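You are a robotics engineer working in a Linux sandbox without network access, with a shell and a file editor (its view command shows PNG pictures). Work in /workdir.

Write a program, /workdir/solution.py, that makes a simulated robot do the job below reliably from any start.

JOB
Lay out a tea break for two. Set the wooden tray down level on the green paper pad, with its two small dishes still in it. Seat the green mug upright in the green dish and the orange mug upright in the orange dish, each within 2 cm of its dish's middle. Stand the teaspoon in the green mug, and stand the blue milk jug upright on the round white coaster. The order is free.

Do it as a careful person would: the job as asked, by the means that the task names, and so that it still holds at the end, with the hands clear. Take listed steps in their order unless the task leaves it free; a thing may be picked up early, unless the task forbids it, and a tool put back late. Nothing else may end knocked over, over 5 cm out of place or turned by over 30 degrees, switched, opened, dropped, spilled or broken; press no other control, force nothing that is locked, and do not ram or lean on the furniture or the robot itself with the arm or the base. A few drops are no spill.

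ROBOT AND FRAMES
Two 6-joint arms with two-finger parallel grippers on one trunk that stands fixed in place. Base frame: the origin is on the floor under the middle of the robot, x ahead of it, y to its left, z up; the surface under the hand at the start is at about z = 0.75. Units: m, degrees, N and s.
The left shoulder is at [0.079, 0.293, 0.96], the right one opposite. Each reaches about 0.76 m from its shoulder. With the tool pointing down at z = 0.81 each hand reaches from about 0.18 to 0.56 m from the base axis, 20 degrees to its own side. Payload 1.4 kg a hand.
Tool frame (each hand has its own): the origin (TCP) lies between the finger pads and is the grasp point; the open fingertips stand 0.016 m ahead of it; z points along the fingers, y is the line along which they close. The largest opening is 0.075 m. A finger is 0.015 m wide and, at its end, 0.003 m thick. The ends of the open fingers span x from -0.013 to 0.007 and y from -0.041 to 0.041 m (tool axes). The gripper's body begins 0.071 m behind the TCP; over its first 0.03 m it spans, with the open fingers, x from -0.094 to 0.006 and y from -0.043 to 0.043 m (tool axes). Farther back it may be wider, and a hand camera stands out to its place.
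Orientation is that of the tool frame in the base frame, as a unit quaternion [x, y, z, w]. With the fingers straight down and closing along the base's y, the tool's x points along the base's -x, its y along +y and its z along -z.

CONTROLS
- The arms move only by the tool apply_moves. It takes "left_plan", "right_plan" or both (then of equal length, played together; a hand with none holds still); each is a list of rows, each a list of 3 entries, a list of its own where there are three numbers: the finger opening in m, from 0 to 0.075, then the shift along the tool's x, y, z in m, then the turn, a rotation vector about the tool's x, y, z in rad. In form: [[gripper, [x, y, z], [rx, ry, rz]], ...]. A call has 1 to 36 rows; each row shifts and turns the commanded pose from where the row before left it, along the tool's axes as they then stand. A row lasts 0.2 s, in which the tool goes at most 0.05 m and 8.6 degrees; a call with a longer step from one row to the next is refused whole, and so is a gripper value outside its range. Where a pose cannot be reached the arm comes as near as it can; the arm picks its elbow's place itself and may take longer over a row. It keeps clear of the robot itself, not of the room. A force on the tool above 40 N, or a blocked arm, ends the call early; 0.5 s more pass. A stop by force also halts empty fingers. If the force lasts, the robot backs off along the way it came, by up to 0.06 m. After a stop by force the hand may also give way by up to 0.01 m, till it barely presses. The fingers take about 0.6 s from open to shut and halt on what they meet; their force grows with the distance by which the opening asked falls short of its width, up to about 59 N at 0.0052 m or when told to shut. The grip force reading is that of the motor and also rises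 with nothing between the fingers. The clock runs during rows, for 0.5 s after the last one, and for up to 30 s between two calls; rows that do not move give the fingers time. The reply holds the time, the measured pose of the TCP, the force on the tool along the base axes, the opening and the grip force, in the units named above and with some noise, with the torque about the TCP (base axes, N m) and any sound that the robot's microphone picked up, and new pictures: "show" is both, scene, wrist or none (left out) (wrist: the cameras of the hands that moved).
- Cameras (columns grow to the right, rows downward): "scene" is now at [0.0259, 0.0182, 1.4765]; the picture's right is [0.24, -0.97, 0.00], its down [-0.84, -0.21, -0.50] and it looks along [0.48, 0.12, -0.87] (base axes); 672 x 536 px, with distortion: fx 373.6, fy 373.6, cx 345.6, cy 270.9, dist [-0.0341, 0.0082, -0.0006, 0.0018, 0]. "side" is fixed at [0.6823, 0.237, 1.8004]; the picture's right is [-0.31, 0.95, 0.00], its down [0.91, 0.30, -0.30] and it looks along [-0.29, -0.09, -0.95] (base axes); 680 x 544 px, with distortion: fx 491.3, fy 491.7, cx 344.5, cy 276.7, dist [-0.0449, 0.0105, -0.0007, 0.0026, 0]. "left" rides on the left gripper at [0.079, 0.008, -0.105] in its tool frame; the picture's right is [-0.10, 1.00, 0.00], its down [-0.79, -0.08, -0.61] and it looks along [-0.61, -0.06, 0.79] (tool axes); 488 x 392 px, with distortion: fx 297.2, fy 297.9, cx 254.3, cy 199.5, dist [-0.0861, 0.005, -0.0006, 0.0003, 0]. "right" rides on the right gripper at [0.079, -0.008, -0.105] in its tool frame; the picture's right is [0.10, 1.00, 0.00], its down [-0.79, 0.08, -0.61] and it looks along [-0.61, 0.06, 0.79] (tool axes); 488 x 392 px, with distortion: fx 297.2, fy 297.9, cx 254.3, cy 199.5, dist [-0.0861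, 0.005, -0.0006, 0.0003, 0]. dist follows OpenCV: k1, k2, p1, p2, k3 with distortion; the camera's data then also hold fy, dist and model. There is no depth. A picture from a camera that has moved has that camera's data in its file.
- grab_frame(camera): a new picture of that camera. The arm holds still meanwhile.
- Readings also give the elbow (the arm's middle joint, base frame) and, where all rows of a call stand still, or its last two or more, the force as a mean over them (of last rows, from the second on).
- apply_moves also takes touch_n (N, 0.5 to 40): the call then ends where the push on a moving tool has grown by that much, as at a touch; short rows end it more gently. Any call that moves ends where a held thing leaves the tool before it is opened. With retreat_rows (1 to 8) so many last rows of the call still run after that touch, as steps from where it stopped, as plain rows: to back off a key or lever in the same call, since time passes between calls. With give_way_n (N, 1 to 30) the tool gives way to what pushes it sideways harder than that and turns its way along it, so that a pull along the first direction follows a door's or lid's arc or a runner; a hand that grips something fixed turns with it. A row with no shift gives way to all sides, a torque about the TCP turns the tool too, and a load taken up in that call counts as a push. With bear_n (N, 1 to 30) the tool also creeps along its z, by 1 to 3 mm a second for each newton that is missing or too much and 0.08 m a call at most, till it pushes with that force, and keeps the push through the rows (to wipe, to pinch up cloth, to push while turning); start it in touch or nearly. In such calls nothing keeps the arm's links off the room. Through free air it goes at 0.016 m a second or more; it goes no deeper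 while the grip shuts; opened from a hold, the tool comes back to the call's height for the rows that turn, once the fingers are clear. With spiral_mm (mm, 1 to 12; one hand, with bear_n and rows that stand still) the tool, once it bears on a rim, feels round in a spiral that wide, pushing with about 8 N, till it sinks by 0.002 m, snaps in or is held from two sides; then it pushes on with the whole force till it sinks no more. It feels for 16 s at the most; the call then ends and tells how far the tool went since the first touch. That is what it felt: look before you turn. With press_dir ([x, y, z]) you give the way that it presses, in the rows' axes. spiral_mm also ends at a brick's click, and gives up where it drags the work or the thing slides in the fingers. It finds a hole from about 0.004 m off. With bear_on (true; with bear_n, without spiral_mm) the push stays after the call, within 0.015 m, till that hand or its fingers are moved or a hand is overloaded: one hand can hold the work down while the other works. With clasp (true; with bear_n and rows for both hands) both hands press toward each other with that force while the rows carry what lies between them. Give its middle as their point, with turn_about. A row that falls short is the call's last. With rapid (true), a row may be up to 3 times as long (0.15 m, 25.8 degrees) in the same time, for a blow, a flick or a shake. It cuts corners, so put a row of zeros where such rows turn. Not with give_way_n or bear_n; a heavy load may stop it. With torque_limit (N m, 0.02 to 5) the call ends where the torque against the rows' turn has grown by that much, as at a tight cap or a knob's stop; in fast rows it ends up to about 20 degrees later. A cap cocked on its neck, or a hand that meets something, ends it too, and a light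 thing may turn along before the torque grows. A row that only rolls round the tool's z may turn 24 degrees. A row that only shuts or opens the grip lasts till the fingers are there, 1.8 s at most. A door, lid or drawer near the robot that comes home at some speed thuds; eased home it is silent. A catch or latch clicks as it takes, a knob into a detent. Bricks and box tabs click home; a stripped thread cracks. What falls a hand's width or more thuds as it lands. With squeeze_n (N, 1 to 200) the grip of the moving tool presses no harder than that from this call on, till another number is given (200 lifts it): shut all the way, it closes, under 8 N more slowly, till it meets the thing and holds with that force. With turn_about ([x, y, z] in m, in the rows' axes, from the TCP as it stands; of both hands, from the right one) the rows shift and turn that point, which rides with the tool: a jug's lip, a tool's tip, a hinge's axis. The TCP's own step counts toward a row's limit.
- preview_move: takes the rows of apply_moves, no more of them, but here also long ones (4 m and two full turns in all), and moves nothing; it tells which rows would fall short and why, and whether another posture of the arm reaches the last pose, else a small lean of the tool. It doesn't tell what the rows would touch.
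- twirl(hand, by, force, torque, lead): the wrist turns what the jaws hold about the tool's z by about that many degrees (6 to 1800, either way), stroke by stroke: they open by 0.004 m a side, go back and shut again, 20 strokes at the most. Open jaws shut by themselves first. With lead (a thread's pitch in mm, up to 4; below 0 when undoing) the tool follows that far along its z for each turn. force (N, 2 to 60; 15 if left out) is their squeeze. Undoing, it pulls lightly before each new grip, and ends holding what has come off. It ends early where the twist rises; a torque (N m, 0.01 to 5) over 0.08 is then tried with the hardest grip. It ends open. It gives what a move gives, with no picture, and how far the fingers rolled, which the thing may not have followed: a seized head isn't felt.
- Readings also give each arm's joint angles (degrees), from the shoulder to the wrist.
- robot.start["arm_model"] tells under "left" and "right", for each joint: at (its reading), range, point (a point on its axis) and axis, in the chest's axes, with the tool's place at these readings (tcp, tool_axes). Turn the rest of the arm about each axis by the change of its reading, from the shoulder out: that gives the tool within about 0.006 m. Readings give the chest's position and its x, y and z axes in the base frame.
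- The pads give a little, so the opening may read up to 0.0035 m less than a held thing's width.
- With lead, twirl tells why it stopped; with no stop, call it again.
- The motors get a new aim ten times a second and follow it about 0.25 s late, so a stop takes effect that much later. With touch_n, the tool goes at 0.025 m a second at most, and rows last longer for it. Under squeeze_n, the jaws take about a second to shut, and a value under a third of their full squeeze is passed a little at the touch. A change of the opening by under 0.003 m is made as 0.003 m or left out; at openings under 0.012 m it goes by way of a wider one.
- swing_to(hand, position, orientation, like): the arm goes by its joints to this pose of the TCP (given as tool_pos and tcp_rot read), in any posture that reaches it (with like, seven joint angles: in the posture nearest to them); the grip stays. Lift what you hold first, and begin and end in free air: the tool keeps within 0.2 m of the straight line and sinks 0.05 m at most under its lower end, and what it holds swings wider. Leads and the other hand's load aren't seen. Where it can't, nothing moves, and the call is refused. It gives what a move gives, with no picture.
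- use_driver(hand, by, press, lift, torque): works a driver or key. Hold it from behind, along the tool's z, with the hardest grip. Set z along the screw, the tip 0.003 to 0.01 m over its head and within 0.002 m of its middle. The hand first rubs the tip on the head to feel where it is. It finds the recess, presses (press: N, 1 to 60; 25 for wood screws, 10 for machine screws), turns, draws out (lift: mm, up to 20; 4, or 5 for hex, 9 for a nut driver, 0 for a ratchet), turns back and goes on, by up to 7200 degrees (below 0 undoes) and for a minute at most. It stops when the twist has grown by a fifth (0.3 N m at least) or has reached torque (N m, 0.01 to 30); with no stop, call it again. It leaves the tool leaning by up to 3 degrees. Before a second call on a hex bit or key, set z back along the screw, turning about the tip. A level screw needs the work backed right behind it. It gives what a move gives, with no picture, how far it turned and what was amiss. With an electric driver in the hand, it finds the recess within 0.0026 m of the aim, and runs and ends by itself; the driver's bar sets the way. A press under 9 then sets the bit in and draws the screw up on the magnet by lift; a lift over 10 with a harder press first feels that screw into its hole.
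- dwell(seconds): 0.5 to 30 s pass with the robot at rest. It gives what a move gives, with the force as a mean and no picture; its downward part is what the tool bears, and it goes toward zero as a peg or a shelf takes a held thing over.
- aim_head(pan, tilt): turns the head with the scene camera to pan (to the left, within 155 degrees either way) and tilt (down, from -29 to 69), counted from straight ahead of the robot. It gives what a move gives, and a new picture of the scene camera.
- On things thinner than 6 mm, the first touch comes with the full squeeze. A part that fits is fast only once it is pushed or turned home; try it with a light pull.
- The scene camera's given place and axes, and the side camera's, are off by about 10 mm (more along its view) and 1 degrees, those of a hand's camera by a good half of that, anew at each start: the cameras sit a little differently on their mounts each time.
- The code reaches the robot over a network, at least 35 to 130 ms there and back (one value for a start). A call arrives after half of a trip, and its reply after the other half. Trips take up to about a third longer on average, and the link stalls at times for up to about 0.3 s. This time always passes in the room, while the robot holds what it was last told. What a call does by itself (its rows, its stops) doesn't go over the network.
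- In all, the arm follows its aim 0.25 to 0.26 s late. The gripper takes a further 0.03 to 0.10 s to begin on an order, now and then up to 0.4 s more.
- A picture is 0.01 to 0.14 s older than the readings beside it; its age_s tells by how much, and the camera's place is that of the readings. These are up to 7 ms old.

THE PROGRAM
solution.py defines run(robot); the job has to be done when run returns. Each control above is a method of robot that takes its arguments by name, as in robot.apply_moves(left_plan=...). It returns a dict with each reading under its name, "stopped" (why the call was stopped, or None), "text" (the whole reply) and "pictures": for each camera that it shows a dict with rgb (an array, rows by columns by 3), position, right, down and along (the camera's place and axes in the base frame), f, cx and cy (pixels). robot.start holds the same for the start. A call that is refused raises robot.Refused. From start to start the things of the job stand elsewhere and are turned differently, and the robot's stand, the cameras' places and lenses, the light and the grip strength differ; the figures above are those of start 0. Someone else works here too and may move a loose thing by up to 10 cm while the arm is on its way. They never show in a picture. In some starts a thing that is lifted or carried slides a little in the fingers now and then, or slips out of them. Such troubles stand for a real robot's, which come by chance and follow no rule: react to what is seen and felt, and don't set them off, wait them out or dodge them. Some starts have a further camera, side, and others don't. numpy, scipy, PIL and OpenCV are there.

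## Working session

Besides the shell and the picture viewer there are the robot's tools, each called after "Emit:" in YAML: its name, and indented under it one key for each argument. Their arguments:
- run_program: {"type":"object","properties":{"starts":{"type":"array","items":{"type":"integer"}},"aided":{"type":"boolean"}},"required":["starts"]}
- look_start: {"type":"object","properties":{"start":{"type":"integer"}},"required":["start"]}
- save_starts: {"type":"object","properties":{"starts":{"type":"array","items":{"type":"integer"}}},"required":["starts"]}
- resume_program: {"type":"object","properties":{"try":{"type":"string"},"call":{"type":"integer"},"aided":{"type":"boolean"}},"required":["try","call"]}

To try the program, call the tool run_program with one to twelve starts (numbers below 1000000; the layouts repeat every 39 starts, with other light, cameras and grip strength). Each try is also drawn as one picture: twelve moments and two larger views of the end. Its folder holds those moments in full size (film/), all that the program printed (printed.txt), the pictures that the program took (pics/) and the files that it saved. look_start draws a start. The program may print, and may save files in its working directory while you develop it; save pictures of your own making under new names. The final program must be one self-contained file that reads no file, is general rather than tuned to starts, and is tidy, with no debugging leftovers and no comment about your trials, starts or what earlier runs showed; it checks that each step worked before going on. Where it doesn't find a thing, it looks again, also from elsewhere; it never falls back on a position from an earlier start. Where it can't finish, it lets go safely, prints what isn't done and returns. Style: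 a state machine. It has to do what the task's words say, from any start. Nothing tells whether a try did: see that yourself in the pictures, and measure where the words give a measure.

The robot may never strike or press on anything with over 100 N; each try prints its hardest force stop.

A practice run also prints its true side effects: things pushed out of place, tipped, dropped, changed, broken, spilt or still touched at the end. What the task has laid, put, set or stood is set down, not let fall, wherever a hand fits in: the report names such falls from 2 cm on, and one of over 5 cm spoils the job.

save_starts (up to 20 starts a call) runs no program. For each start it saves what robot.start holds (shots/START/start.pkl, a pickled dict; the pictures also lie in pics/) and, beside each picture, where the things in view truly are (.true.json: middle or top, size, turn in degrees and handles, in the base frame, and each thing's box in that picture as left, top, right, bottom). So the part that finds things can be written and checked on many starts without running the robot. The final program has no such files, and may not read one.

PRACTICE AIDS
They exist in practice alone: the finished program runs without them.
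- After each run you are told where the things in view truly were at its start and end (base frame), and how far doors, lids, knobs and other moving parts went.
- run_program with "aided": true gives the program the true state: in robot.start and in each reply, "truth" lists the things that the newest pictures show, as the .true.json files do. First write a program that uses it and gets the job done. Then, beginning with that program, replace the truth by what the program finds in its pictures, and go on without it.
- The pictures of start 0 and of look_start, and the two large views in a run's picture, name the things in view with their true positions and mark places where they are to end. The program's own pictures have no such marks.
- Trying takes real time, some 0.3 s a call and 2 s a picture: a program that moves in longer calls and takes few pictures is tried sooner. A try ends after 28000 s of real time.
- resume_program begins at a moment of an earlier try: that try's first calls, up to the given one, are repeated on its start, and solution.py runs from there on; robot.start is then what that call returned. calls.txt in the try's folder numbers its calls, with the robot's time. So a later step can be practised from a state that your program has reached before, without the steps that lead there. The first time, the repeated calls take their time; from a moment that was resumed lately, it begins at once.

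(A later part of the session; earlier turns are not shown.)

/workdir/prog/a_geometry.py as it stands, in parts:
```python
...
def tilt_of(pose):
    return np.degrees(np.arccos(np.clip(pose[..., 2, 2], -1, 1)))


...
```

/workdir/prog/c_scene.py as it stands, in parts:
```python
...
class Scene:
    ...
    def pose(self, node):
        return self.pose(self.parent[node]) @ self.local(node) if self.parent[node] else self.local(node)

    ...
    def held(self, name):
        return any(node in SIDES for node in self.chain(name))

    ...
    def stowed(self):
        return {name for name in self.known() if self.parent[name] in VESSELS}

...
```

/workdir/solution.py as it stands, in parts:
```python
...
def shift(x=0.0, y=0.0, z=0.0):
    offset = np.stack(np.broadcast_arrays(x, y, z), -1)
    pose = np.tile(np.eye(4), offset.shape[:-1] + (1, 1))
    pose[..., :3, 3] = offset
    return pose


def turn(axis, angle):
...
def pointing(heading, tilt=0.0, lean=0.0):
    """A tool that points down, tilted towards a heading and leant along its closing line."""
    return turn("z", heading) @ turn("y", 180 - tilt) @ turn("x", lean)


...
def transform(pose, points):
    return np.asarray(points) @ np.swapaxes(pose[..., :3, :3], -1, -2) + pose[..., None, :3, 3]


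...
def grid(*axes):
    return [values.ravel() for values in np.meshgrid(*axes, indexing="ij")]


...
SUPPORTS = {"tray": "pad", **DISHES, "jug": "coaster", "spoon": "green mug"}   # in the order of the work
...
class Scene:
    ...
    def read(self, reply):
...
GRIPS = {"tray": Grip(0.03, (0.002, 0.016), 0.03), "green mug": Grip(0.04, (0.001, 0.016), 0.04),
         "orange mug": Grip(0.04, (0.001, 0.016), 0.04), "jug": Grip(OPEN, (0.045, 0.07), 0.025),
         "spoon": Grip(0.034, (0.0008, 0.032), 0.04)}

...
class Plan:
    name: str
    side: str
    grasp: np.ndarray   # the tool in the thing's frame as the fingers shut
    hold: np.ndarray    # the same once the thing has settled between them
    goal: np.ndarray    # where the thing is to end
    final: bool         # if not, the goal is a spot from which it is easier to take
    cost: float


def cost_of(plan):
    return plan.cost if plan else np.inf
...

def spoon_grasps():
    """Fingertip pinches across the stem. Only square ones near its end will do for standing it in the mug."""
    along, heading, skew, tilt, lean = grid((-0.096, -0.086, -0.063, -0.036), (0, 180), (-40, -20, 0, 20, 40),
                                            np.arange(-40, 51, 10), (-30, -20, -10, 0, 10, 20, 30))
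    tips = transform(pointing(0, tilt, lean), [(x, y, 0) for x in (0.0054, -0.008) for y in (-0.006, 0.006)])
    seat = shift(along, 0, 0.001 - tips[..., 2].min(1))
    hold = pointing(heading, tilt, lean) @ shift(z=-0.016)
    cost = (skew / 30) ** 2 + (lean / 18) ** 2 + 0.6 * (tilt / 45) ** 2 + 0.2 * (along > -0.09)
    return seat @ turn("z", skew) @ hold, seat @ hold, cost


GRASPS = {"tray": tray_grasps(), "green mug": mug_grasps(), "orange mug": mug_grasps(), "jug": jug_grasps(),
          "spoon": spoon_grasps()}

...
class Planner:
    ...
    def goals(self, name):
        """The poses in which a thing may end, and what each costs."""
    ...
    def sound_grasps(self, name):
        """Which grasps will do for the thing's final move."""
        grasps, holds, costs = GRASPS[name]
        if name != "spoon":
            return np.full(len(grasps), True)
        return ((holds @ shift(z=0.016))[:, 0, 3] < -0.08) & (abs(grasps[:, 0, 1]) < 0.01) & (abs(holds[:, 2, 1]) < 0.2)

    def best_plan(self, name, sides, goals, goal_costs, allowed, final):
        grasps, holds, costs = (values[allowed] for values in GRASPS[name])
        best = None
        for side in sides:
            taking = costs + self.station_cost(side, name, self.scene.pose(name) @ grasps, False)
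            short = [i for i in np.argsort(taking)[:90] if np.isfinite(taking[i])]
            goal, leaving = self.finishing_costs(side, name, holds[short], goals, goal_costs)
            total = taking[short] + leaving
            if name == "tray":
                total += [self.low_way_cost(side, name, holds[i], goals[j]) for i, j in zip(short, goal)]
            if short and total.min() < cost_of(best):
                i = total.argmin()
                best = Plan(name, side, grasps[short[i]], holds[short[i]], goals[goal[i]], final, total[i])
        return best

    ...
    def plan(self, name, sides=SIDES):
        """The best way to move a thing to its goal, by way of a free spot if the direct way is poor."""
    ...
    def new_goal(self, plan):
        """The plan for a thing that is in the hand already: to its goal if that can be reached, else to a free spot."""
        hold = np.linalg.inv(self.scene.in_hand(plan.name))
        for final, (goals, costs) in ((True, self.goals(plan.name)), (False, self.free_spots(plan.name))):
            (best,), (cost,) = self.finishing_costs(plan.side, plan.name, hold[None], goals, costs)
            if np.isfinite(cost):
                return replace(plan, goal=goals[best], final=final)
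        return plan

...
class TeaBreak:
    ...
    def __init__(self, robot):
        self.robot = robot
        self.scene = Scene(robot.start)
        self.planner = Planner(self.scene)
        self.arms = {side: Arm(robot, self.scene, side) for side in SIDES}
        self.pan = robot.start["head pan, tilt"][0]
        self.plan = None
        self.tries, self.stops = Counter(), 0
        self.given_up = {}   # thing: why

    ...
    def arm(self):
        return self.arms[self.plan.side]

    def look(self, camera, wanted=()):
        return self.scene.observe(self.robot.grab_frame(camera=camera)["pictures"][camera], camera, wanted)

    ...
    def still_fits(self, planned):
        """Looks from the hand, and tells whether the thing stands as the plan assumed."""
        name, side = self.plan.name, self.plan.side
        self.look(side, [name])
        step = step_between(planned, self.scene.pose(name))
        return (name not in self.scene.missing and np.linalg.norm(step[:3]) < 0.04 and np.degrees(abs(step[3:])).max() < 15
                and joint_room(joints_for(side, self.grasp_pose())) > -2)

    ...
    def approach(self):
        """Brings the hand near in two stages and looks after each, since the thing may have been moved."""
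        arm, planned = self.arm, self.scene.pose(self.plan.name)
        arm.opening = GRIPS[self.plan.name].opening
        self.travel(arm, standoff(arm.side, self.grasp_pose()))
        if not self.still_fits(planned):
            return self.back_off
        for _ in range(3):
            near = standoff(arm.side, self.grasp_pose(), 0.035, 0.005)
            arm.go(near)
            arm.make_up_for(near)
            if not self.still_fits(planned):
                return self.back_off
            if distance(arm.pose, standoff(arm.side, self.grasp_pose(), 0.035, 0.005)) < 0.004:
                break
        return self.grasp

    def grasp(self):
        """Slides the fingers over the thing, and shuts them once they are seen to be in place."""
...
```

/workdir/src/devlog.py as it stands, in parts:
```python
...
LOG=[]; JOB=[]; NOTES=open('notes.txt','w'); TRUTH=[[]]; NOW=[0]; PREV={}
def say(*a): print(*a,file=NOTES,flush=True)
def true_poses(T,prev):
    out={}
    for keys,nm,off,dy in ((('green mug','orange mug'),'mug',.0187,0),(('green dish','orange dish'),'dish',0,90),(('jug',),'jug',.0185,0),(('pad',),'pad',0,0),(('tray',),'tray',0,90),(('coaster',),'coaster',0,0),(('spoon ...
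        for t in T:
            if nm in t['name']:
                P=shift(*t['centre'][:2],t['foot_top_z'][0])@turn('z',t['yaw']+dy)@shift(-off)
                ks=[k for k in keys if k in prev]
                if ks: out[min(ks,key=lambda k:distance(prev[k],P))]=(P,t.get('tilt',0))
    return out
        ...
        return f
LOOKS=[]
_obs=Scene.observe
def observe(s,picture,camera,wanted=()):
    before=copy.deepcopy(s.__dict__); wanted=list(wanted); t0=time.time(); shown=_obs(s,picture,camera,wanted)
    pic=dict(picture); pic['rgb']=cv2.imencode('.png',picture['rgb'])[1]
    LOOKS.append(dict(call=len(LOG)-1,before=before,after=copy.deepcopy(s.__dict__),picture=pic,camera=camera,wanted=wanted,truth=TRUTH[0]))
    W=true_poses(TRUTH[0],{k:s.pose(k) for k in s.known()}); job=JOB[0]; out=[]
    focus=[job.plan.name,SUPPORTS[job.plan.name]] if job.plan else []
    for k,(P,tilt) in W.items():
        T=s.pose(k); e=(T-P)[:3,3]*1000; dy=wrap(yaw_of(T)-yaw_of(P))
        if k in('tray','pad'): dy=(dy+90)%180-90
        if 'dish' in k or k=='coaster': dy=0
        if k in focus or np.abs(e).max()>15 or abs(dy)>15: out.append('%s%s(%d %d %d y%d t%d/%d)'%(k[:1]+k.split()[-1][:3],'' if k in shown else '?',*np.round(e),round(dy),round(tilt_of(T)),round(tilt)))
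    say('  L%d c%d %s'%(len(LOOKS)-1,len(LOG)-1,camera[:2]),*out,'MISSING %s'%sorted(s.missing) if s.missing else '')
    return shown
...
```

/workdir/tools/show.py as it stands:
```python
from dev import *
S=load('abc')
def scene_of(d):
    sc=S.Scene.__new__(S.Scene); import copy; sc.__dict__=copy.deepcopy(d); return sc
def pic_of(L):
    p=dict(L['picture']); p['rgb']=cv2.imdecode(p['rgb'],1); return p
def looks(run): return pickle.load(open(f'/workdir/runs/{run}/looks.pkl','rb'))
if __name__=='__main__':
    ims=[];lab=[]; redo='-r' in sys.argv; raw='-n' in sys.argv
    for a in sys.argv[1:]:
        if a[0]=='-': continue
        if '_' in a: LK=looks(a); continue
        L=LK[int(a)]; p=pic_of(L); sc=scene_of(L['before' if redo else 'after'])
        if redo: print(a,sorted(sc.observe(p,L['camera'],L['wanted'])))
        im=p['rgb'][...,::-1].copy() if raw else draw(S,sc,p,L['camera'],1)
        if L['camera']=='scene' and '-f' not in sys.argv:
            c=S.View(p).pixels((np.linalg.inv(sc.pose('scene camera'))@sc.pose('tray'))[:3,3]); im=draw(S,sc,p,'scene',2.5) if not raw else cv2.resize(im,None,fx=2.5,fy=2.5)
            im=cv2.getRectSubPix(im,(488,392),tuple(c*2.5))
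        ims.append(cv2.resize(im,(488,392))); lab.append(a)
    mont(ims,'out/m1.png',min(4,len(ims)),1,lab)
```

View /workdir/out/m1.png

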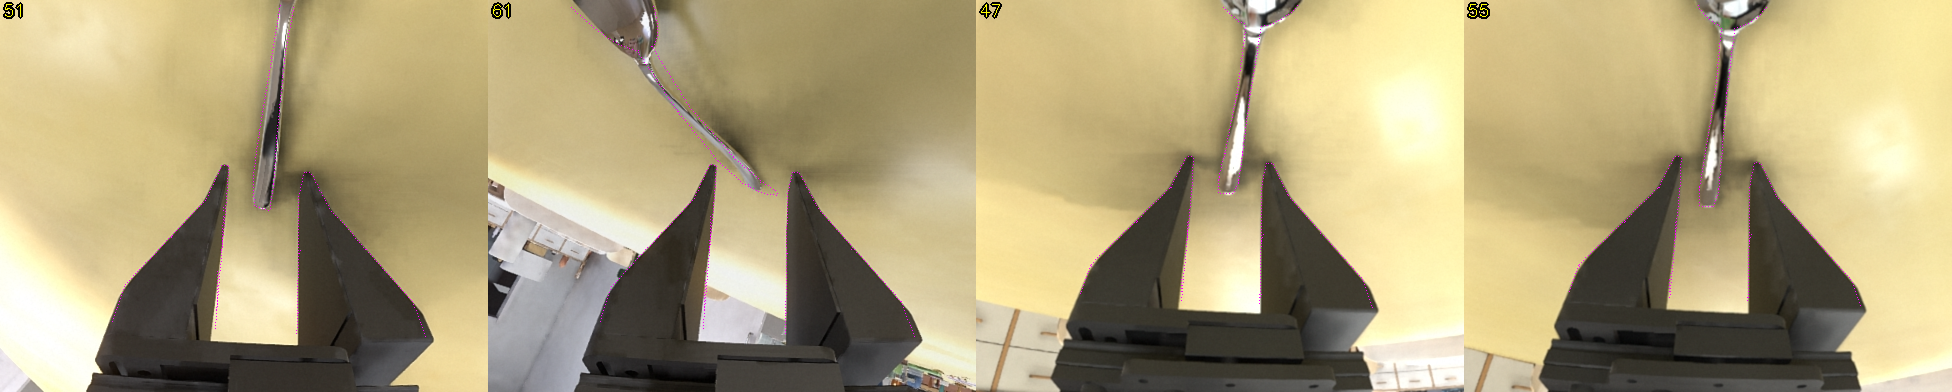

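```bash
cd /workdir; cat > tools/ed.py <<'P'
import glob
def sub(key,a,b):
    f=glob.glob(f'/workdir/prog/{key}_*.py')[0]; s=open(f).read(); assert s.count(a)==1,(f,a,s.count(a)); open(f,'w').write(s.replace(a,b))
def between(key,a,b,new):
    f=glob.glob(f'/workdir/prog/{key}_*.py')[0]; s=open(f).read(); i=s.index(a); j=s.index(b,i+1); open(f,'w').write(s[:i]+new+s[j:])
P
cd tools; python3 - <<'P'
from ed import *
between('d','def spoon_grasps','GRASPS =','''def spoon_grasps():
    """Fingertip pinches across the stem: square ones near its end, and any at its arch, which stands higher."""
    along, heading, skew, tilt, lean = np.hstack([grid((-0.096, -0.086), (0, 180), 0, np.arange(-40, 51, 10), 0),
                                                  grid((-0.064, -0.05), (0, 180), np.arange(-60, 61, 15), np.arange(-40, 51, 10),
                                                       (-20, -12, -6, 0, 6, 12, 20))])
    tips = transform(pointing(0, tilt, lean), [(x, y, 0) for x in (0.0054, -0.008) for y in (-0.006, 0.006)])
    seat = shift(along, 0, 0.001 - tips[..., 2].min(1))
    hold = pointing(heading, tilt, lean) @ shift(z=-0.016)
    cost = (skew / 35) ** 2 + (lean / 14) ** 2 + 0.6 * (tilt / 45) ** 2 + 0.2 * ((along == -0.096) | (along == -0.05))
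    return seat @ turn("z", skew) @ hold, seat @ hold, cost


''')
between('d','        grasps, holds, costs = GRASPS[name]\n        if name != "spoon"','    def best_plan','''        fingertips = GRASPS[name][1] @ shift(z=0.016)
        return (fingertips[:, 0, 3] < -0.08) | (name != "spoon")

''')
sub('d','(0.0008, 0.032)','(0.0008, 0.012)')
sub('d','''    cost: float

''','''    cost: float
    detours: int = 0    # how often the goal has been chosen anew on the way

''')
sub('d','''            if np.isfinite(cost):
                return replace(plan, goal=goals[best], final=final)
        return plan''','''            if np.isfinite(cost) and not (final and plan.detours > 2):
                return replace(plan, goal=goals[best], final=final, detours=plan.detours + 1)
        return replace(plan, final=False)''')
sub('f','''        self.look(side, [name])
''','''        self.seen_from_hand |= name in self.look(side, [name])
''')
sub('f','''        self.plan = None
''','''        self.plan, self.seen_from_hand = None, False
''')
sub('f','''        arm.opening = GRIPS[self.plan.name].opening
''','''        arm.opening, self.seen_from_hand = GRIPS[self.plan.name].opening, False
''')
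sub('f','''                break
        return self.grasp
''','''                break
        return self.grasp if self.seen_from_hand else self.back_off
''')
P
cd ..; cat > tools/build.sh <<'Q'
#!/bin/bash
cd /workdir; python3 - "$@" <<'P'
import sys,glob
s='\n\n'.join(open(f).read().strip('\n')+'\n' for f in sorted(glob.glob('prog/*.py')))
if sys.argv[1:2]==['dev']: s+=open('src/devlog.py').read()
for x in sys.argv[2:]: s+='\n'+open(f'src/{x}.py').read()
open('solution.py','w').write(s); compile(s,'s','exec'); print(len(s.splitlines()),'lines')
P
Q
cat > src/spoononly.py <<'P'
for k in list(SUPPORTS):
    if k!='spoon': del SUPPORTS[k]
TRIES_PER_THING=5
P
python3 tools/testplan.py 2 8 12 13 15 16 21 28 36 38 | sed 's/ tra.*jug[^|]*|//'; tools/build.sh dev spoononly
```

```text
2 spo* r 1.2 20/0>20 | spo r 0.9 10/0>70 3s
8 spo* r 1.7 31/-5>31 | spo r 0.8 10/0>80 3s
12 spo* r 2.0 12/12>12 | spo r 1.0 20/0>60 3s
13 spo* r 2.5 40/5>40 | spo r 0.7 10/0>80 3s
15 spo r 3.3 10/0>90 2s
16 ora* r 0.7 0/0>0 @[ 13 -35] | spo* r 2.5 32/-10>32 | spo r 0.8 20/0>70 4s
21 spo* r 2.8 16/-12>16 | spo r 0.8 10/0>80 4s
28 spo* r 2.1 31/5>31 | spo r 0.8 20/0>70 3s
36 spo* r 2.6 40/0>40 | spo r 0.8 10/0>80 3s
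38 spo* r 3.3 40/-5>40 | spo r 0.9 0/0>80 3s
1544 lines
```

Emit:
run_program:
  starts: [21,12,16,38,15]
  aided: true

```text
start 21: the program ran to its end; ended at 115 s after 60 calls; force stops 0; side effects: none; picture: runs/010_start21/film.png
truly, at the start (base frame, m): finished work tray middle [0.65, -0.041, 0.765], turned -90.0 degrees; paper pad middle [0.423, -0.031, 0.753], turned -90.0 degrees; mug middle [0.333, 0.164, 0.797], turned -90.0 degrees; clay trinket dish middle [0.635, 0.003, 0.764], turned -90.0 degrees; mug middle [0.366, -0.26, 0.797], turned -90.0 degrees; clay trinket dish middle [0.665, -0.085, 0.764], turned -90.0 degrees; teaspoon middle [0.654, -0.342, 0.757], turned -89.0 degrees; milk jug middle [0.611, 0.373, 0.8], turned 87.0 degrees; coaster blank middle [0.727, 0.24, 0.752], turned -119.0 degrees
truly, at the end (base frame, m): finished work tray middle [0.65, -0.041, 0.765], turned -90.0 degrees; paper pad middle [0.423, -0.031, 0.753], turned -90.0 degrees; mug middle [0.333, 0.164, 0.797], turned -90.0 degrees; clay trinket dish middle [0.635, 0.003, 0.764], turned -90.0 degrees; mug middle [0.366, -0.26, 0.797], turned -90.0 degrees; clay trinket dish middle [0.665, -0.085, 0.764], turned -90.0 degrees; teaspoon middle [0.548, -0.372, 0.757], turned -113.0 degrees; milk jug middle [0.611, 0.373, 0.8], turned 87.0 degrees; coaster blank middle [0.727, 0.24, 0.752], turned -119.0 degrees
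Not done: the spoon is not in its place at the green mug (it did not come to rest there).
tries {'spoon': 6} stops 0 t 114.9

start 12: the program ran to its end; ended at 291 s after 146 calls; force stops 0; side effects: none; picture: runs/010_start12/film.png
truly, at the start (base frame, m): finished work tray middle [0.6, -0.162, 0.765], turned -90.0 degrees; paper pad middle [0.355, -0.164, 0.753], turned 88.0 degrees; mug middle [0.373, 0.062, 0.797], turned -90.0 degrees; clay trinket dish middle [0.585, -0.118, 0.764], turned -90.0 degrees; mug middle [0.396, -0.552, 0.797], turned -90.0 degrees; clay trinket dish middle [0.615, -0.206, 0.764], turned -90.0 degrees; teaspoon middle [0.602, -0.447, 0.757], turned -111.0 degrees; milk jug middle [0.555, 0.069, 0.8], turned -166.0 degrees; coaster blank middle [0.673, 0.205, 0.752], turned 124.0 degrees
truly, at the end (base frame, m): finished work tray middle [0.6, -0.162, 0.765], turned -90.0 degrees; paper pad middle [0.355, -0.164, 0.753], turned 88.0 degrees; mug middle [0.373, 0.062, 0.797], turned -90.0 degrees; clay trinket dish middle [0.585, -0.118, 0.764], turned -90.0 degrees; mug middle [0.396, -0.552, 0.797], turned -90.0 degrees; clay trinket dish middle [0.615, -0.206, 0.764], turned -90.0 degrees; teaspoon middle [0.369, 0.093, 0.814], turned -37.0 degrees; milk jug middle [0.555, 0.069, 0.8], turned -166.0 degrees; coaster blank middle [0.673, 0.205, 0.752], turned 124.0 degrees
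Not done: the spoon is not in its place at the green mug (not found: spoon).
tries {'spoon': 6} stops 1 t 291.4

start 16: the program ran to its end; ended at 135 s after 83 calls; force stops 0; side effects: none; picture: runs/010_start16/film.png
truly, at the start (base frame, m): finished work tray middle [0.65, -0.01, 0.765], turned -90.0 degrees; paper pad middle [0.423, 0.0, 0.753], turned -90.0 degrees; mug middle [0.38, 0.198, 0.797], turned -90.0 degrees; clay trinket dish middle [0.635, 0.034, 0.764], turned -90.0 degrees; mug middle [0.483, -0.2, 0.797], turned -90.0 degrees; clay trinket dish middle [0.665, -0.054, 0.764], turned -90.0 degrees; teaspoon middle [0.662, -0.347, 0.757], turned 71.0 degrees; milk jug middle [0.583, 0.395, 0.8], turned 71.0 degrees; coaster blank middle [0.744, 0.303, 0.752], turned -121.0 degrees
truly, at the end (base frame, m): finished work tray middle [0.65, -0.01, 0.765], turned -90.0 degrees; paper pad middle [0.423, 0.0, 0.753], turned -90.0 degrees; mug middle [0.38, 0.198, 0.797], turned -90.0 degrees; clay trinket dish middle [0.635, 0.034, 0.764], turned -90.0 degrees; mug middle [0.483, -0.2, 0.797], turned -90.0 degrees; clay trinket dish middle [0.665, -0.054, 0.764], turned -90.0 degrees; teaspoon middle [0.528, -0.405, 0.758], turned 81.0 degrees; milk jug middle [0.583, 0.395, 0.8], turned 71.0 degrees; coaster blank middle [0.744, 0.303, 0.752], turned -121.0 degrees
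Not done: the spoon is not in its place at the green mug (it did not come to rest there).
tries {'spoon': 6} stops 1 t 135.0

start 38: the program ran to its end; ended at 151 s after 85 calls; force stops 0; side effects: none; picture: runs/010_start38/film.png
truly, at the start (base frame, m): finished work tray middle [0.65, -0.048, 0.765], turned -90.0 degrees; paper pad middle [0.396, -0.069, 0.753], turned -161.0 degrees; mug middle [0.391, 0.179, 0.797], turned -90.0 degrees; clay trinket dish middle [0.635, -0.004, 0.764], turned -90.0 degrees; mug middle [0.423, -0.426, 0.797], turned -90.0 degrees; clay trinket dish middle [0.665, -0.092, 0.764], turned -90.0 degrees; teaspoon middle [0.675, -0.285, 0.757], turned -107.0 degrees; milk jug middle [0.497, 0.362, 0.8], turned 13.0 degrees; coaster blank middle [0.677, 0.346, 0.752], turned 146.0 degrees
truly, at the end (base frame, m): finished work tray middle [0.65, -0.048, 0.765], turned -90.0 degrees; paper pad middle [0.396, -0.069, 0.753], turned -161.0 degrees; mug middle [0.391, 0.179, 0.797], turned -90.0 degrees; clay trinket dish middle [0.635, -0.004, 0.764], turned -90.0 degrees; mug middle [0.423, -0.426, 0.797], turned -90.0 degrees; clay trinket dish middle [0.665, -0.092, 0.764], turned -90.0 degrees; teaspoon middle [0.393, 0.205, 0.827], turned -2.0 degrees; milk jug middle [0.497, 0.362, 0.8], turned 13.0 degrees; coaster blank middle [0.677, 0.346, 0.752], turned 146.0 degrees
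tries {'spoon': 4} stops 0 t 151.1

start 15: the program ran to its end; ended at 141 s after 81 calls; force stops 0; side effects: none; picture: runs/010_start15/film.png
truly, at the start (base frame, m): finished work tray middle [0.65, -0.098, 0.765], turned -90.0 degrees; paper pad middle [0.417, -0.066, 0.753], turned 178.0 degrees; mug middle [0.436, 0.277, 0.797], turned -90.0 degrees; clay trinket dish middle [0.635, -0.054, 0.764], turned -90.0 degrees; mug middle [0.343, -0.496, 0.797], turned -90.0 degrees; clay trinket dish middle [0.665, -0.142, 0.764], turned -90.0 degrees; teaspoon middle [0.577, -0.409, 0.757], turned 76.0 degrees; milk jug middle [0.652, 0.324, 0.8], turned 44.0 degrees; coaster blank middle [0.612, 0.173, 0.752], turned -153.0 degrees
truly, at the end (base frame, m): finished work tray middle [0.65, -0.098, 0.765], turned -90.0 degrees; paper pad middle [0.417, -0.066, 0.753], turned 178.0 degrees; mug middle [0.435, 0.277, 0.797], turned -88.0 degrees; clay trinket dish middle [0.635, -0.054, 0.764], turned -90.0 degrees; mug middle [0.343, -0.496, 0.797], turned -90.0 degrees; clay trinket dish middle [0.665, -0.142, 0.764], turned -90.0 degrees; teaspoon middle [0.395, 0.326, 0.758], turned 40.0 degrees; milk jug middle [0.652, 0.324, 0.8], turned 44.0 degrees; coaster blank middle [0.612, 0.173, 0.752], turned -153.0 degrees
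Not done: the spoon is not in its place at the green mug (it did not come to rest there).
tries {'spoon': 6} stops 0 t 140.9
```

```bash
cd /workdir; for r in 21 16 15; do echo == $r; sed 's/gmug?*([^)]*) //' runs/010_start$r/notes.txt | grep -v "^survey\|^carry\|^set_d" | sed -n '4,$p' | cut -c1-100 | head -36 | awk '/^  L/{printf "%s", $0; next}{printf "\n%s",$0}' | sed 's/  L/ L/g; s/ c[0-9]* / /g; s/sspo//g; s/spoon//'; echo; done
```

```text
== 21

search t9  L2 si 
approach t9 * r [ 250 -520 1018] gap75.1 cost2.5 tilt20 L3 ri (2 7 0 y2 t0/0)  L4 ri (5 6 0 y1 t0/0) 
back_off t21 * r [ 644 -302  813] gap34.4 off[ -1   0 -47   2   1   0] L5 sc (5 5 0 y2 t0/0) MISSING ['coaster']
approach t33 * r [ 248 -520 1020] gap34.4 cost2.8 tilt15 L6 ri (7 7 0 y2 t0/0) MISSING ['coaster'] L7 ri (9 6 0 y2 t0/0) MISSING ['coaster']
grasp t43 * r [ 646 -314  811] gap34.4 off[ -1   0 -43   0   0   0] L8 ri (11 6 0 y1 t0/0) MISSING ['coaster'] L9 ri (11 7 0 y1 t0/0) MISSING ['coaster'] L10 ri (10 6 0 y1 t0/0) MISSING ['coaster']
lift t53 * r [ 667 -319  769] gap1.9 off[-1 -1  0 -3  3 14] L11 ri ?(41 7 47 y15 t6/75) MISSING ['coaster'] L12 sc ?(51 1 29 y14 t1/80) MISSING ['coaster'] L13 ri ?(37 -1 21 y12 t2/78) MISSING ['coaster'] L14 ri ?(21 1 9 y14 t1/73) MISSING ['coaster'] L15 ri ?(21 0 9 y14 t1/73) MISSING ['coaster']
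let_go t69 * r [ 562 -351  770] gap1.9 off[ 1 -1  0] L16 ri ?(32 -5 4 y23 t0/18) MISSING ['coaster'] L17 sc (8 4 4 y1 t0/18) MISSING ['coaster']
approach t80  r [ 249 -521 1021] gap21.8 cost1.9 tilt9 L18 ri ?(20 85 4 y165 t0/18) MISSING ['coaster', 'spoon']
back_off t86  r [ 560 -338  868] gap33.7 off[  75   13 -115   27   -3  162] L19 sc (7 3 4 y1 t0/18) MISSING ['coaster']
approach t97  r [ 249 -519 1018] gap33.7 cost1.9 tilt9 L20 ri ?(11 0 4 y1 t0/18) MISSING ['coaster', 'spoon']
back_off t103  r [ 568 -335  874] gap33.7 off[ -11    4 -106    4   -2    0] L21 sc (12 0 4 y2 t0/18) MISSING ['coaster']
finish t114 
== 16

search t10  L2 si omug?(-5 18 0 y0 t0/0) gdis(-3 20 0 y0 t0/0) odis(-3 20 0 y0 t0/0) jjug(-2 25 0 y1 t0/0) 
approach t10 * r [ 249 -518 1019] gap75.0 cost2.4 tilt40 L3 ri omug?(-7 16 0 y0 t0/0) gdis?(-5 18 0 y0 t0/0) odis?(-6 17 0 y0 t0/0) jjug(-1 23 0 y1 t0/0 L4 ri omug?(-7 16 0 y0 t0/0) gdis?(-7 18 0 y0 t0/0) odis?(-7 17 0 y0 t0/0) jjug(-2 22 0 y1 t0/0
grasp t21 * r [ 625 -367  799] gap34.3 off[ -5   0 -38   0   0   0] L5 ri omug?(-7 16 0 y0 t0/0) gdis?(-7 17 0 y0 t0/0) odis?(-8 16 0 y0 t0/0) jjug(-2 21 0 y1 t0/
lift t30 * r [ 646 -354  767] gap1.8 off[  0  -3   0 -10  -1 -11] L6 ri omug?(-8 16 0 y0 t0/0) gdis?(-6 17 0 y0 t0/0) odis?(-8 16 1 y0 t0/0) jjug(-2 21 0 y1 t0/ L7 sc omug(-8 15 0 y0 t0/0) gdis(-7 17 1 y0 t0/0) odis(-7 16 1 y0 t0/0) jjug(-2 21 0 y1 t0/0)  L8 ri omug(-8 15 0 y-1 t0/0) gdis?(-8 16 0 y0 t0/0) odis?(-7 16 1 y0 t0/0) jjug(-3 21 0 y1 t0/ L9 ri gdis?(-8 16 0 y0 t0/0) odis?(-8 16 0 y0 t0/0) jjug(-4 21 0 y1 t0/0) ppad?(-5 17 0 y0 t0/ L10 ri omug(-8 15 0 y-1 t0/0) gdis?(-8 16 0 y0 t0/0) odis?(-8 16 1 y0 t0/0) jjug(-3 21 0 y1 t0
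let_go t45 * r [ 590 -414  765] gap1.8 off[10  0  4] L11 ri omug(-8 15 0 y-1 t0/0) gdis?(-8 15 1 y0 t0/0) odis?(-7 15 1 y0 t0/0) jjug(-4 21 0 y1 t0 L12 sc gdis(-8 16 1 y0 t0/0) odis(-8 16 1 y0 t0/0) jjug(-4 21 0 y1 t0/0) ppad(-6 17 0 y0 t0/0)
search t57  L13 si omug?(-8 15 0 y-1 t0/0) gdis(-7 17 1 y0 t0/0) odis(-7 16 0 y0 t0/0) jjug(-4 21 0 y1 t0/
approach t57 * r [ 249 -518 1021] gap21.7 cost1.6 tilt20 L14 ri gdis?(-7 16 1 y0 t0/0) odis?(-8 15 0 y0 t0/0) jjug?(-5 20 0 y1 t0/0) ppad?(-6 17 0 y0 t L15 ri gdis?(-7 16 1 y0 t0/0) odis?(-8 15 0 y0 t0/0) jjug?(-5 20 0 y1 t0/0) ppad?(-6 17 0 y0 t
grasp t68 * r [ 584 -415  809] gap33.8 off[ -2  -1 -43   0   0   1] L16 ri gdis?(-7 16 1 y0 t0/0) odis?(-8 15 0 y0 t0/0) jjug?(-5 20 0 y1 t0/0) ppad?(-6 16 0 y0 t
lift t77 * r [ 592 -405  767] gap1.9 off[  0  -1   0  -5  -1 -14] L17 ri gdis?(-8 16 1 y0 t0/0) odis?(-8 15 0 y0 t0/0) jjug?(-5 20 0 y1 t0/0) ppad?(-6 16 0 y0 t L18 sc gdis(-8 16 1 y0 t0/0) odis(-8 15 0 y0 t0/0) jjug(-5 20 0 y1 t0/0) ppad(-6 16 0 y0 t0/0) L19 ri gdis?(-9 16 1 y0 t0/0) odis?(-9 15 0 y0 t0/0) jjug?(-6 20 0 y1 t0/0) ppad?(-7 16 0 y0 t L20 ri gdis?(-9 16 1 y0 t0/0) odis?(-9 15 0 y0 t0/0) jjug?(-6 20 0 y1 t0/0) ppad?(-7 16 0 y0 t L21 ri gdis?(-9 16 1 y0 t0/0) odis?(-9 15 0 y0 t0/0) jjug?(-6 20 0 y1 t0/0) ppad?(-7 16 0 y0 t L22 ri gdis?(-9 16 1 y0 t0/0) odis?(-9 15 0 y0 t0/0) jjug?(-6 20 0 y1 t0/0) ppad?(-7 16 0 y0 t
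let_go t89 * r [ 531 -412  774] gap1.9 off[ 2 -3  1] L23 ri jjug?(-7 19 0 y1 t0/0) ccoa?(-8 17 0 y0 t0/0) ?(13 8 3 y-24 t0/13)  L24 sc jjug(-8 19 0 y1 t0/0) ccoa(-8 17 0 y0 t0/0) (-12 14 3 y0 t0/13) 
approach t100  r [ 248 -518 1020] gap21.9 cost0.9 tilt0 L25 ri jjug?(-12 17 0 y1 t0/0) ccoa?(-12 15 0 y0 t0/0) (-11 10 3 y3 t0/13)  L26 ri jjug?(-11 17 0 y1 t0/0) (-14 7 3 y1 t0/13) 
== 15

approach t9  r [ 249 -522 1019] gap75.0 cost0.9 tilt0 L2 ri gdis?(-6 18 0 y0 t0/0) odis?(-4 18 0 y0 t0/0) jjug?(-11 21 0 y1 t0/0) ttra?(-5 17 0 y1 t0 L3 ri gdis?(-7 18 0 y0 t0/0) odis?(-5 18 0 y0 t0/0) jjug?(-11 20 0 y0 t0/0) ttra?(-6 17 0 y1 t0 L4 ri gdis?(-7 17 0 y0 t0/0) odis?(-5 18 0 y0 t0/0) jjug?(-11 20 0 y0 t0/0) ttra?(-6 17 0 y1 t L5 ri gdis?(-7 17 0 y0 t0/0) odis?(-5 18 0 y0 t0/0) jjug?(-11 20 0 y0 t0/0) ttra?(-6 17 0 y1 t
grasp t22  r [ 562 -438  801] gap33.5 off[  3  -1 -34   1   0   0] L6 ri gdis?(-7 17 0 y0 t0/0) odis?(-5 18 0 y0 t0/0) jjug?(-11 20 0 y0 t0/0) ttra?(-6 17 0 y1 t L7 ri gdis?(-7 17 0 y0 t0/0) odis?(-5 17 0 y0 t0/0) jjug?(-11 20 0 y0 t0/0) ttra?(-6 17 0 y1 t
lift t32  r [ 557 -439  766] gap8.5 off[0 0 0 0 0 0] L8 ri gdis?(-7 17 0 y0 t0/0) odis?(-5 17 0 y0 t0/0) jjug?(-11 20 0 y0 t0/0) ttra?(-6 17 0 y1 t L9 sc gdis(-6 17 0 y0 t0/0) odis(-4 18 0 y0 t0/0) jjug?(-10 19 0 y0 t0/0) ttra(-4 17 0 y1 t0/0 L10 ri gdis?(-6 17 0 y0 t0/0) odis?(-4 18 0 y0 t0/0) jjug?(-10 19 0 y0 t0/0) ttra?(-4 17 0 y1  L11 ri gdis?(-6 17 0 y0 t0/0) odis?(-4 18 0 y0 t0/0) jjug?(-10 19 0 y0 t0/0) ttra?(-4 17 0 y1  L12 ri jjug?(-18 17 0 y0 t0/0) ?(-40 -43 19 y-5 t94/116)  L13 ri jjug?(-17 19 0 y-1 t0/0) ?(-43 -59 7 y79 t91/129)  L14 ri jjug?(-18 19 0 y-1 t0/0) ?(-42 -63 5 y58 t90/131) 
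let_go t62  r [404 310 874] gap7.7 off[2 8 1] L15 ri jjug?(-18 19 0 y-1 t0/0) ?(-11 -31 35 y22 t92/176)  L16 sc jjug(-17 15 0 y0 t0/0) (-23 5 3 y0 t0/176) 
approach t74  l [ 250  520 1021] gap75.0 cost2.0 tilt39 L17 le (-14 0 3 y0 t0/176)  L18 le ?(-13 -1 3 y0 t0/176) MISSING ['spoon']
back_off t81  l [321 273 798] gap33.8 off[ -3   0 -38   0   0   0] L19 sc (-13 0 3 y-1 t0/176) 
approach t91  l [ 249  519 1018] gap33.8 cost1.7 tilt39 L20 le (-11 -3 3 y0 t0/176)  L21 le ?(-11 -3 3 y0 t0/176) MISSING ['spoon']
back_off t98  l [320 272 796] gap33.8 off[ -1   1 -38   0   0   0] L22 sc (-10 -2 3 y-1 t0/176) 
approach t107  l [ 253  520 1017] gap33.8 cost1.6 tilt39 L23 le (-10 -4 3 y-1 t0/176)  L24 le ?(-9 -4 3 y-1 t0/176) MISSING ['spoon']
back_off t114  l [319 273 796] gap33.8 off[  0   4 -38   0   0   0] L25 sc (-8 -3 3 y-1 t0/176) 
approach t124  l [ 251  519 1018] gap33.8 cost1.6 tilt39 L26 le (-8 -4 3 y-1 t0/176) 
```

```bash
cd /workdir; python3 - <<'P'
s=open('src/devlog.py').read()
s=s.replace("""    for k,(P,tilt) in W.items():
        T=s.pose(k); e=(T-P)[:3,3]*1000;""","""    E=[(s.pose(k)-P)[:3,3]*(1,1,0) for k,(P,_) in W.items() if k not in s.missing and k!='spoon']; med=np.median(E,0) if len(E)>2 else OFF[0]; OFF[0]=med
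    for k,(P,tilt) in W.items():
        T=s.pose(k); e=((T-P)[:3,3]-med)*1000;
        if k=='spoon': e=((T@shift(-.048,0,.007))[:3,3]-CEN[0]-med)*1000
        pass;""")
s=s.replace("LOOKS=[]\n","LOOKS=[]; OFF=[np.zeros(3)]; CEN=[0]; WAS=[None]\n")
s=s.replace("                ks=[k for k in keys if k in prev]\n","                if nm=='teaspoon':\n                    if t['centre'][1]>.8: continue\n                    CEN[0]=np.array(t['centre'])\n                ks=[k for k in keys if k in prev]\n")
s=s.replace("if k in focus or np.abs(e).max()>15 or abs(dy)>15:","if k in focus[:1] or k in focus and s.held(focus[0]) or (np.abs(e).max()>15 or abs(dy)>15) and k not in s.stowed():")
s=s.replace("'MISSING %s'%sorted(s.missing) if s.missing else '')","'MISSING %s'%sorted(s.missing) if s.missing!=WAS[0] else ''); WAS[0]=set(s.missing)")
s=s.replace("k[:1]+k.split()[-1][:3]","k[:1]+k.split()[-1][:1] if ' ' in k else k[:2]")
s=s.replace("say('  L%d c%d %s'%(len(LOOKS)-1,len(LOG)-1,camera[:2])","say('  L%d%s'%(len(LOOKS)-1,camera[:2])")
open('src/devlog.py','w').write(s)
P
cat > tools/nt.sh <<'Q'
#!/bin/bash
# nt.sh RUN [pattern-to-start] [states]
awk -v p="${2:-begin}" '$0~p{on=1} on' /workdir/runs/$1/notes.txt | awk '/^  L/{printf "%s", $0; next} /^(survey|carry|set_down)/{printf " |%s",substr($1,1,3); next} {printf "\n%s",$0}' | sed 's/  */ /g; s/\[ /[/g; s/ t0\/0//g; s/ y0//g' | sed -n "2,$((${3:-20}+1))p" | cut -c1-${4:-420}; echo
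Q
chmod +x tools/nt.sh; python3 tools/show.py 010_start21 18 20 010_start15 18 8 10 12 13 15 && echo ok
```

```text
ok
```

View /workdir/out/m1.png

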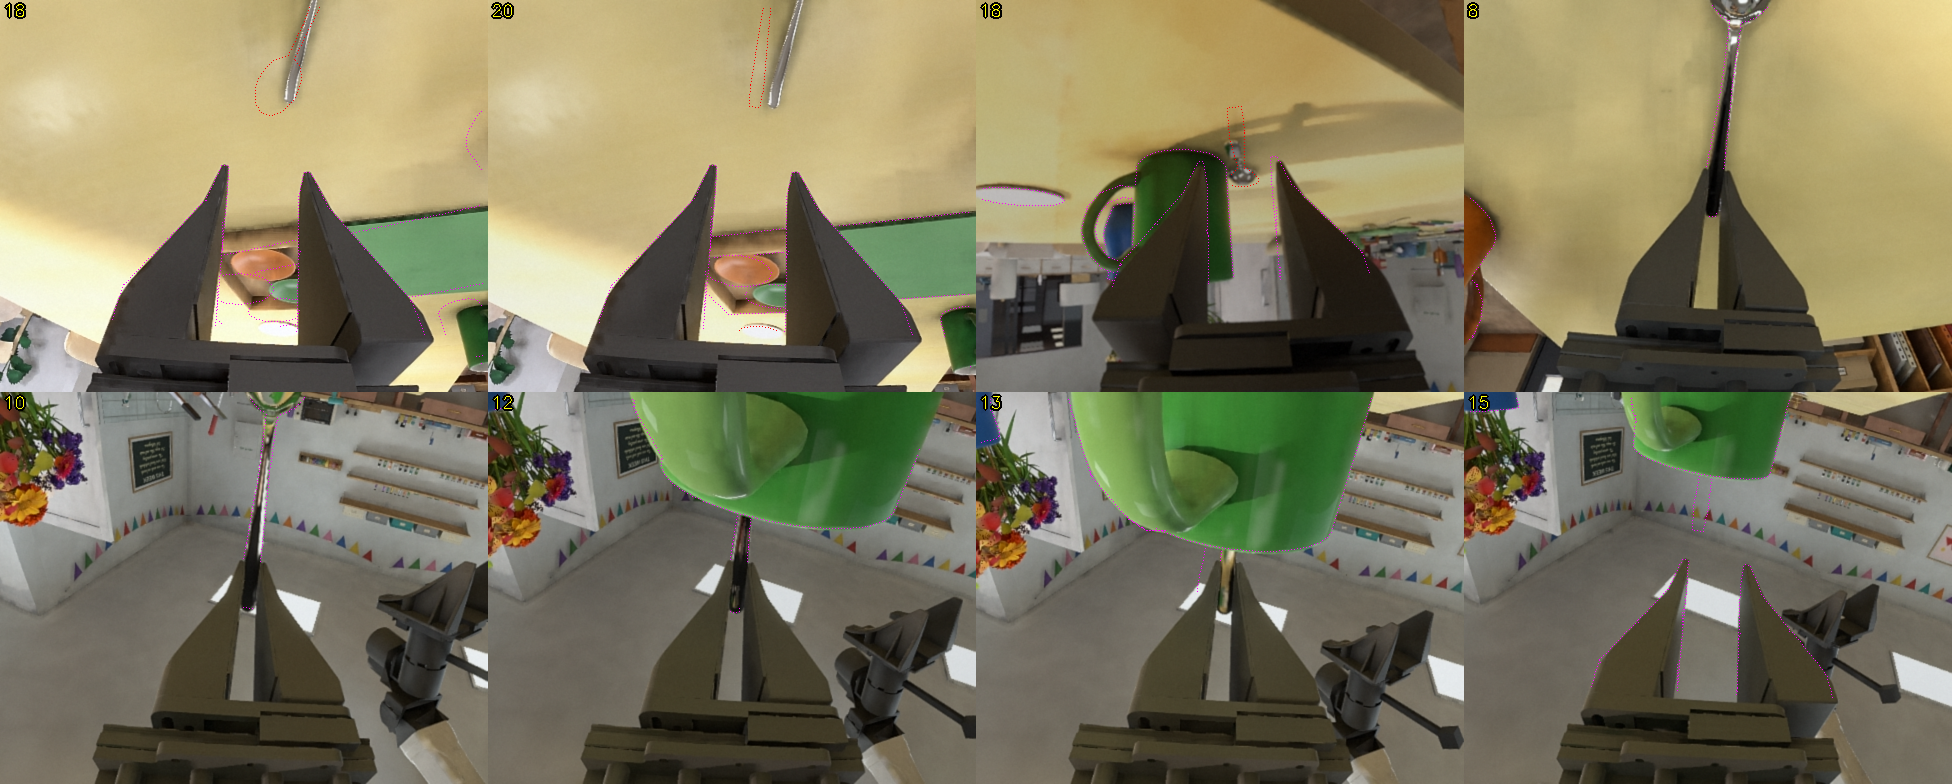

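```bash
cd /workdir/tools; cat > sperr.py <<'P'
from show import *
np.set_printoptions(precision=1)
for run in sys.argv[1:]:
    print(run)
    for i,L in enumerate(looks(run)[:70]):
        sc=scene_of(L['after']); side=sc.parent.get('spoon')
        if side not in S.SIDES or sc.pose('spoon')[2,0]>-.6: continue
        t=[x for x in L['truth'] if 'spoon' in x['name'] and x['centre'][1]<.8]
        W=true_poses(S,L['truth'],{k:sc.pose(k) for k in S.SHAPES})
        if 'green mug' in W: off=(sc.pose('green mug')-W['green mug'])[:3,3]
        if not t: continue
        c=(sc.pose('spoon')@S.shift(-.048,0,.007))[:3,3]
        print(' ',i,L['camera'][:2],'err',(c-off-t[0]['centre'])*1000,'est-mug',(c-sc.pose('green mug')[:3,3])*1000,'tilt %d/%d'%(S.tilt_of(sc.pose('spoon')),t[0]['tilt']),'J',np.degrees(sc.mean[sc.slot[side+' joints']]),sc.joints[side].round().astype(int))
P
python3 sperr.py 010_start15 010_start12 010_start38 009_start10 009_start1
```

```text
010_start15
  9 sc err [-17.  -15.7   6.2] est-mug [ -2.    7.6 182.2] tilt 89/104 J [ 1.1  0.3  0.1  1.6 -1.9  3. ] [ 54  55  68 -33 -16  -4]
  10 ri err [-17.  -15.7   6.2] est-mug [ -2.    7.6 182.2] tilt 89/104 J [ 1.1  0.3  0.1  1.6 -1.9  3. ] [ 54  55  68 -33 -16  -4]
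  11 ri err [-13.7 -17.3   6.3] est-mug [ -0.7   6.  184.3] tilt 89/104 J [ 1.1  0.3  0.1  1.6 -1.9  3. ] [ 54  54  68 -33 -17  -4]
  12 ri err [ -5.8 -19.2   0.2] est-mug [ 14.2  14.1 108.2] tilt 94/116 J [ 0.8  0.5 -0.1  1.9 -1.2  3. ] [ 54  64  70 -48 -16  -5]
  13 ri err [ -5.4 -31.9  -4.5] est-mug [ 6.6  8.4 92.5] tilt 90/129 J [ 0.8  0.5 -0.   1.8 -0.8  3.1] [ 55  63  73 -46 -16  -5]
  14 ri err [ -5.6 -34.2  -4.5] est-mug [-2.9  8.1 92.5] tilt 90/131 J [ 0.8  0.6 -0.1  1.8 -0.8  3. ] [ 56  61  76 -46 -16  -8]
010_start12
  19 sc err [-1.6 11.7 13.7] est-mug [  0.4   3.  186.7] tilt 89/96 J [ 0.2  0.2 -0.2  1.4  1.7 -3.7] [ 40   6 129 -30 -33  -8]
  20 ri err [-1.6 11.7 13.7] est-mug [  0.4   3.  186.7] tilt 89/96 J [ 0.2  0.2 -0.2  1.4  1.7 -3.7] [ 40   6 129 -30 -33  -8]
  21 ri err [ 0.1  9.3 13.8] est-mug [  2.1   2.6 188.8] tilt 90/97 J [ 0.2  0.2 -0.2  1.4  1.7 -3.7] [ 39   6 130 -31 -34  -9]
  22 ri err [ 1.8 11.5  8.2] est-mug [ 4.8  3.8 85.2] tilt 87/97 J [ 0.2  0.3 -0.2  1.9  2.  -3.5] [ 40  23 137 -55 -33  -8]
  23 ri err [1.7 9.8 9.2] est-mug [-0.3  4.1 92.2] tilt 90/101 J [ 0.1  0.3 -0.2  1.9  2.  -3.5] [ 39  24 140 -62 -36  -8]
  24 ri err [ 1.7 10.3  9.4] est-mug [ 2.7  3.6 91.4] tilt 90/100 J [ 0.2  0.2 -0.1  1.8  2.  -3.5] [ 38  24 139 -61 -36  -8]
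010_start38
  27 sc err [-2.2 14.4 13.9] est-mug [  0.8   7.7 187.9] tilt 79/88 J [-0.8  0.1 -0.3  0.   0.2 -2.1] [ 44  36  98 -39 -47  -5]
  28 ri err [-1.2 14.3 13.2] est-mug [  0.8   7.6 187.2] tilt 80/88 J [-0.8  0.1 -0.3  0.   0.2 -2.1] [ 44  36  98 -39 -47  -5]
  29 ri err [-1.5 14.7 14.6] est-mug [  1.5   8.  185.6] tilt 80/88 J [-0.8  0.1 -0.3  0.   0.2 -2.1] [ 44  36  99 -39 -46  -6]
  30 ri err [-0.8  9.9 13.3] est-mug [ 2.2  5.2 90.3] tilt 78/89 J [-0.8  0.  -0.1  0.2  0.1 -2.2] [ 45  48 103 -56 -44  -6]
009_start10
  47 sc err [ 0.9  6.2 -1.4] est-mug [  1.3  -1.1 187.6] tilt 89/89 J [-1.7  0.6 -0.1  2.8 -1.5 -5.1] [ 68  28  85  71  60 -76]
  48 ri err [ 0.6  4.2 -3.6] est-mug [  1.   -3.1 185.4] tilt 89/89 J [-1.9  0.6 -0.   2.9 -1.8 -5.2] [ 68  28  85  71  60 -76]
  49 ri err [ 1.2  3.6 -3.1] est-mug [  2.7  -0.7 187.9] tilt 89/89 J [-2.   0.6 -0.   2.9 -1.9 -5.3] [ 68  28  86  69  60 -78]
  50 ri err [ 0.9  3.3 -3.8] est-mug [ 2.4 -3.  90.2] tilt 89/90 J [-2.   0.5  0.   2.8 -1.9 -5.3] [ 68  34  99  48  62 -77]
009_start1
  53 sc err [4.1 3.5 7.9] est-mug [  1.9  -8.  185.9] tilt 85/84 J [ 0.4 -0.3  0.2 -2.4 -0.2 -4.6] [ 64  55  38  86  53 -79]
  54 ri err [1.4 2.3 6.2] est-mug [ -0.8  -9.1 184.2] tilt 84/84 J [ 0.4 -0.3  0.1 -2.4 -0.4 -4.5] [ 64  55  38  86  53 -79]
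  55 ri err [1.3 0.7 6.1] est-mug [ -0.8  -8.8 187.1] tilt 84/85 J [ 0.4 -0.2  0.1 -2.4 -0.4 -4.5] [ 64  56  36  87  54 -79]
  56 ri err [0.3 2.2 4.3] est-mug [ 0.2 -5.3 87.3] tilt 85/85 J [ 0.4 -0.2  0.2 -2.5 -0.5 -4.5] [ 64  56  58  65  54 -80]
```

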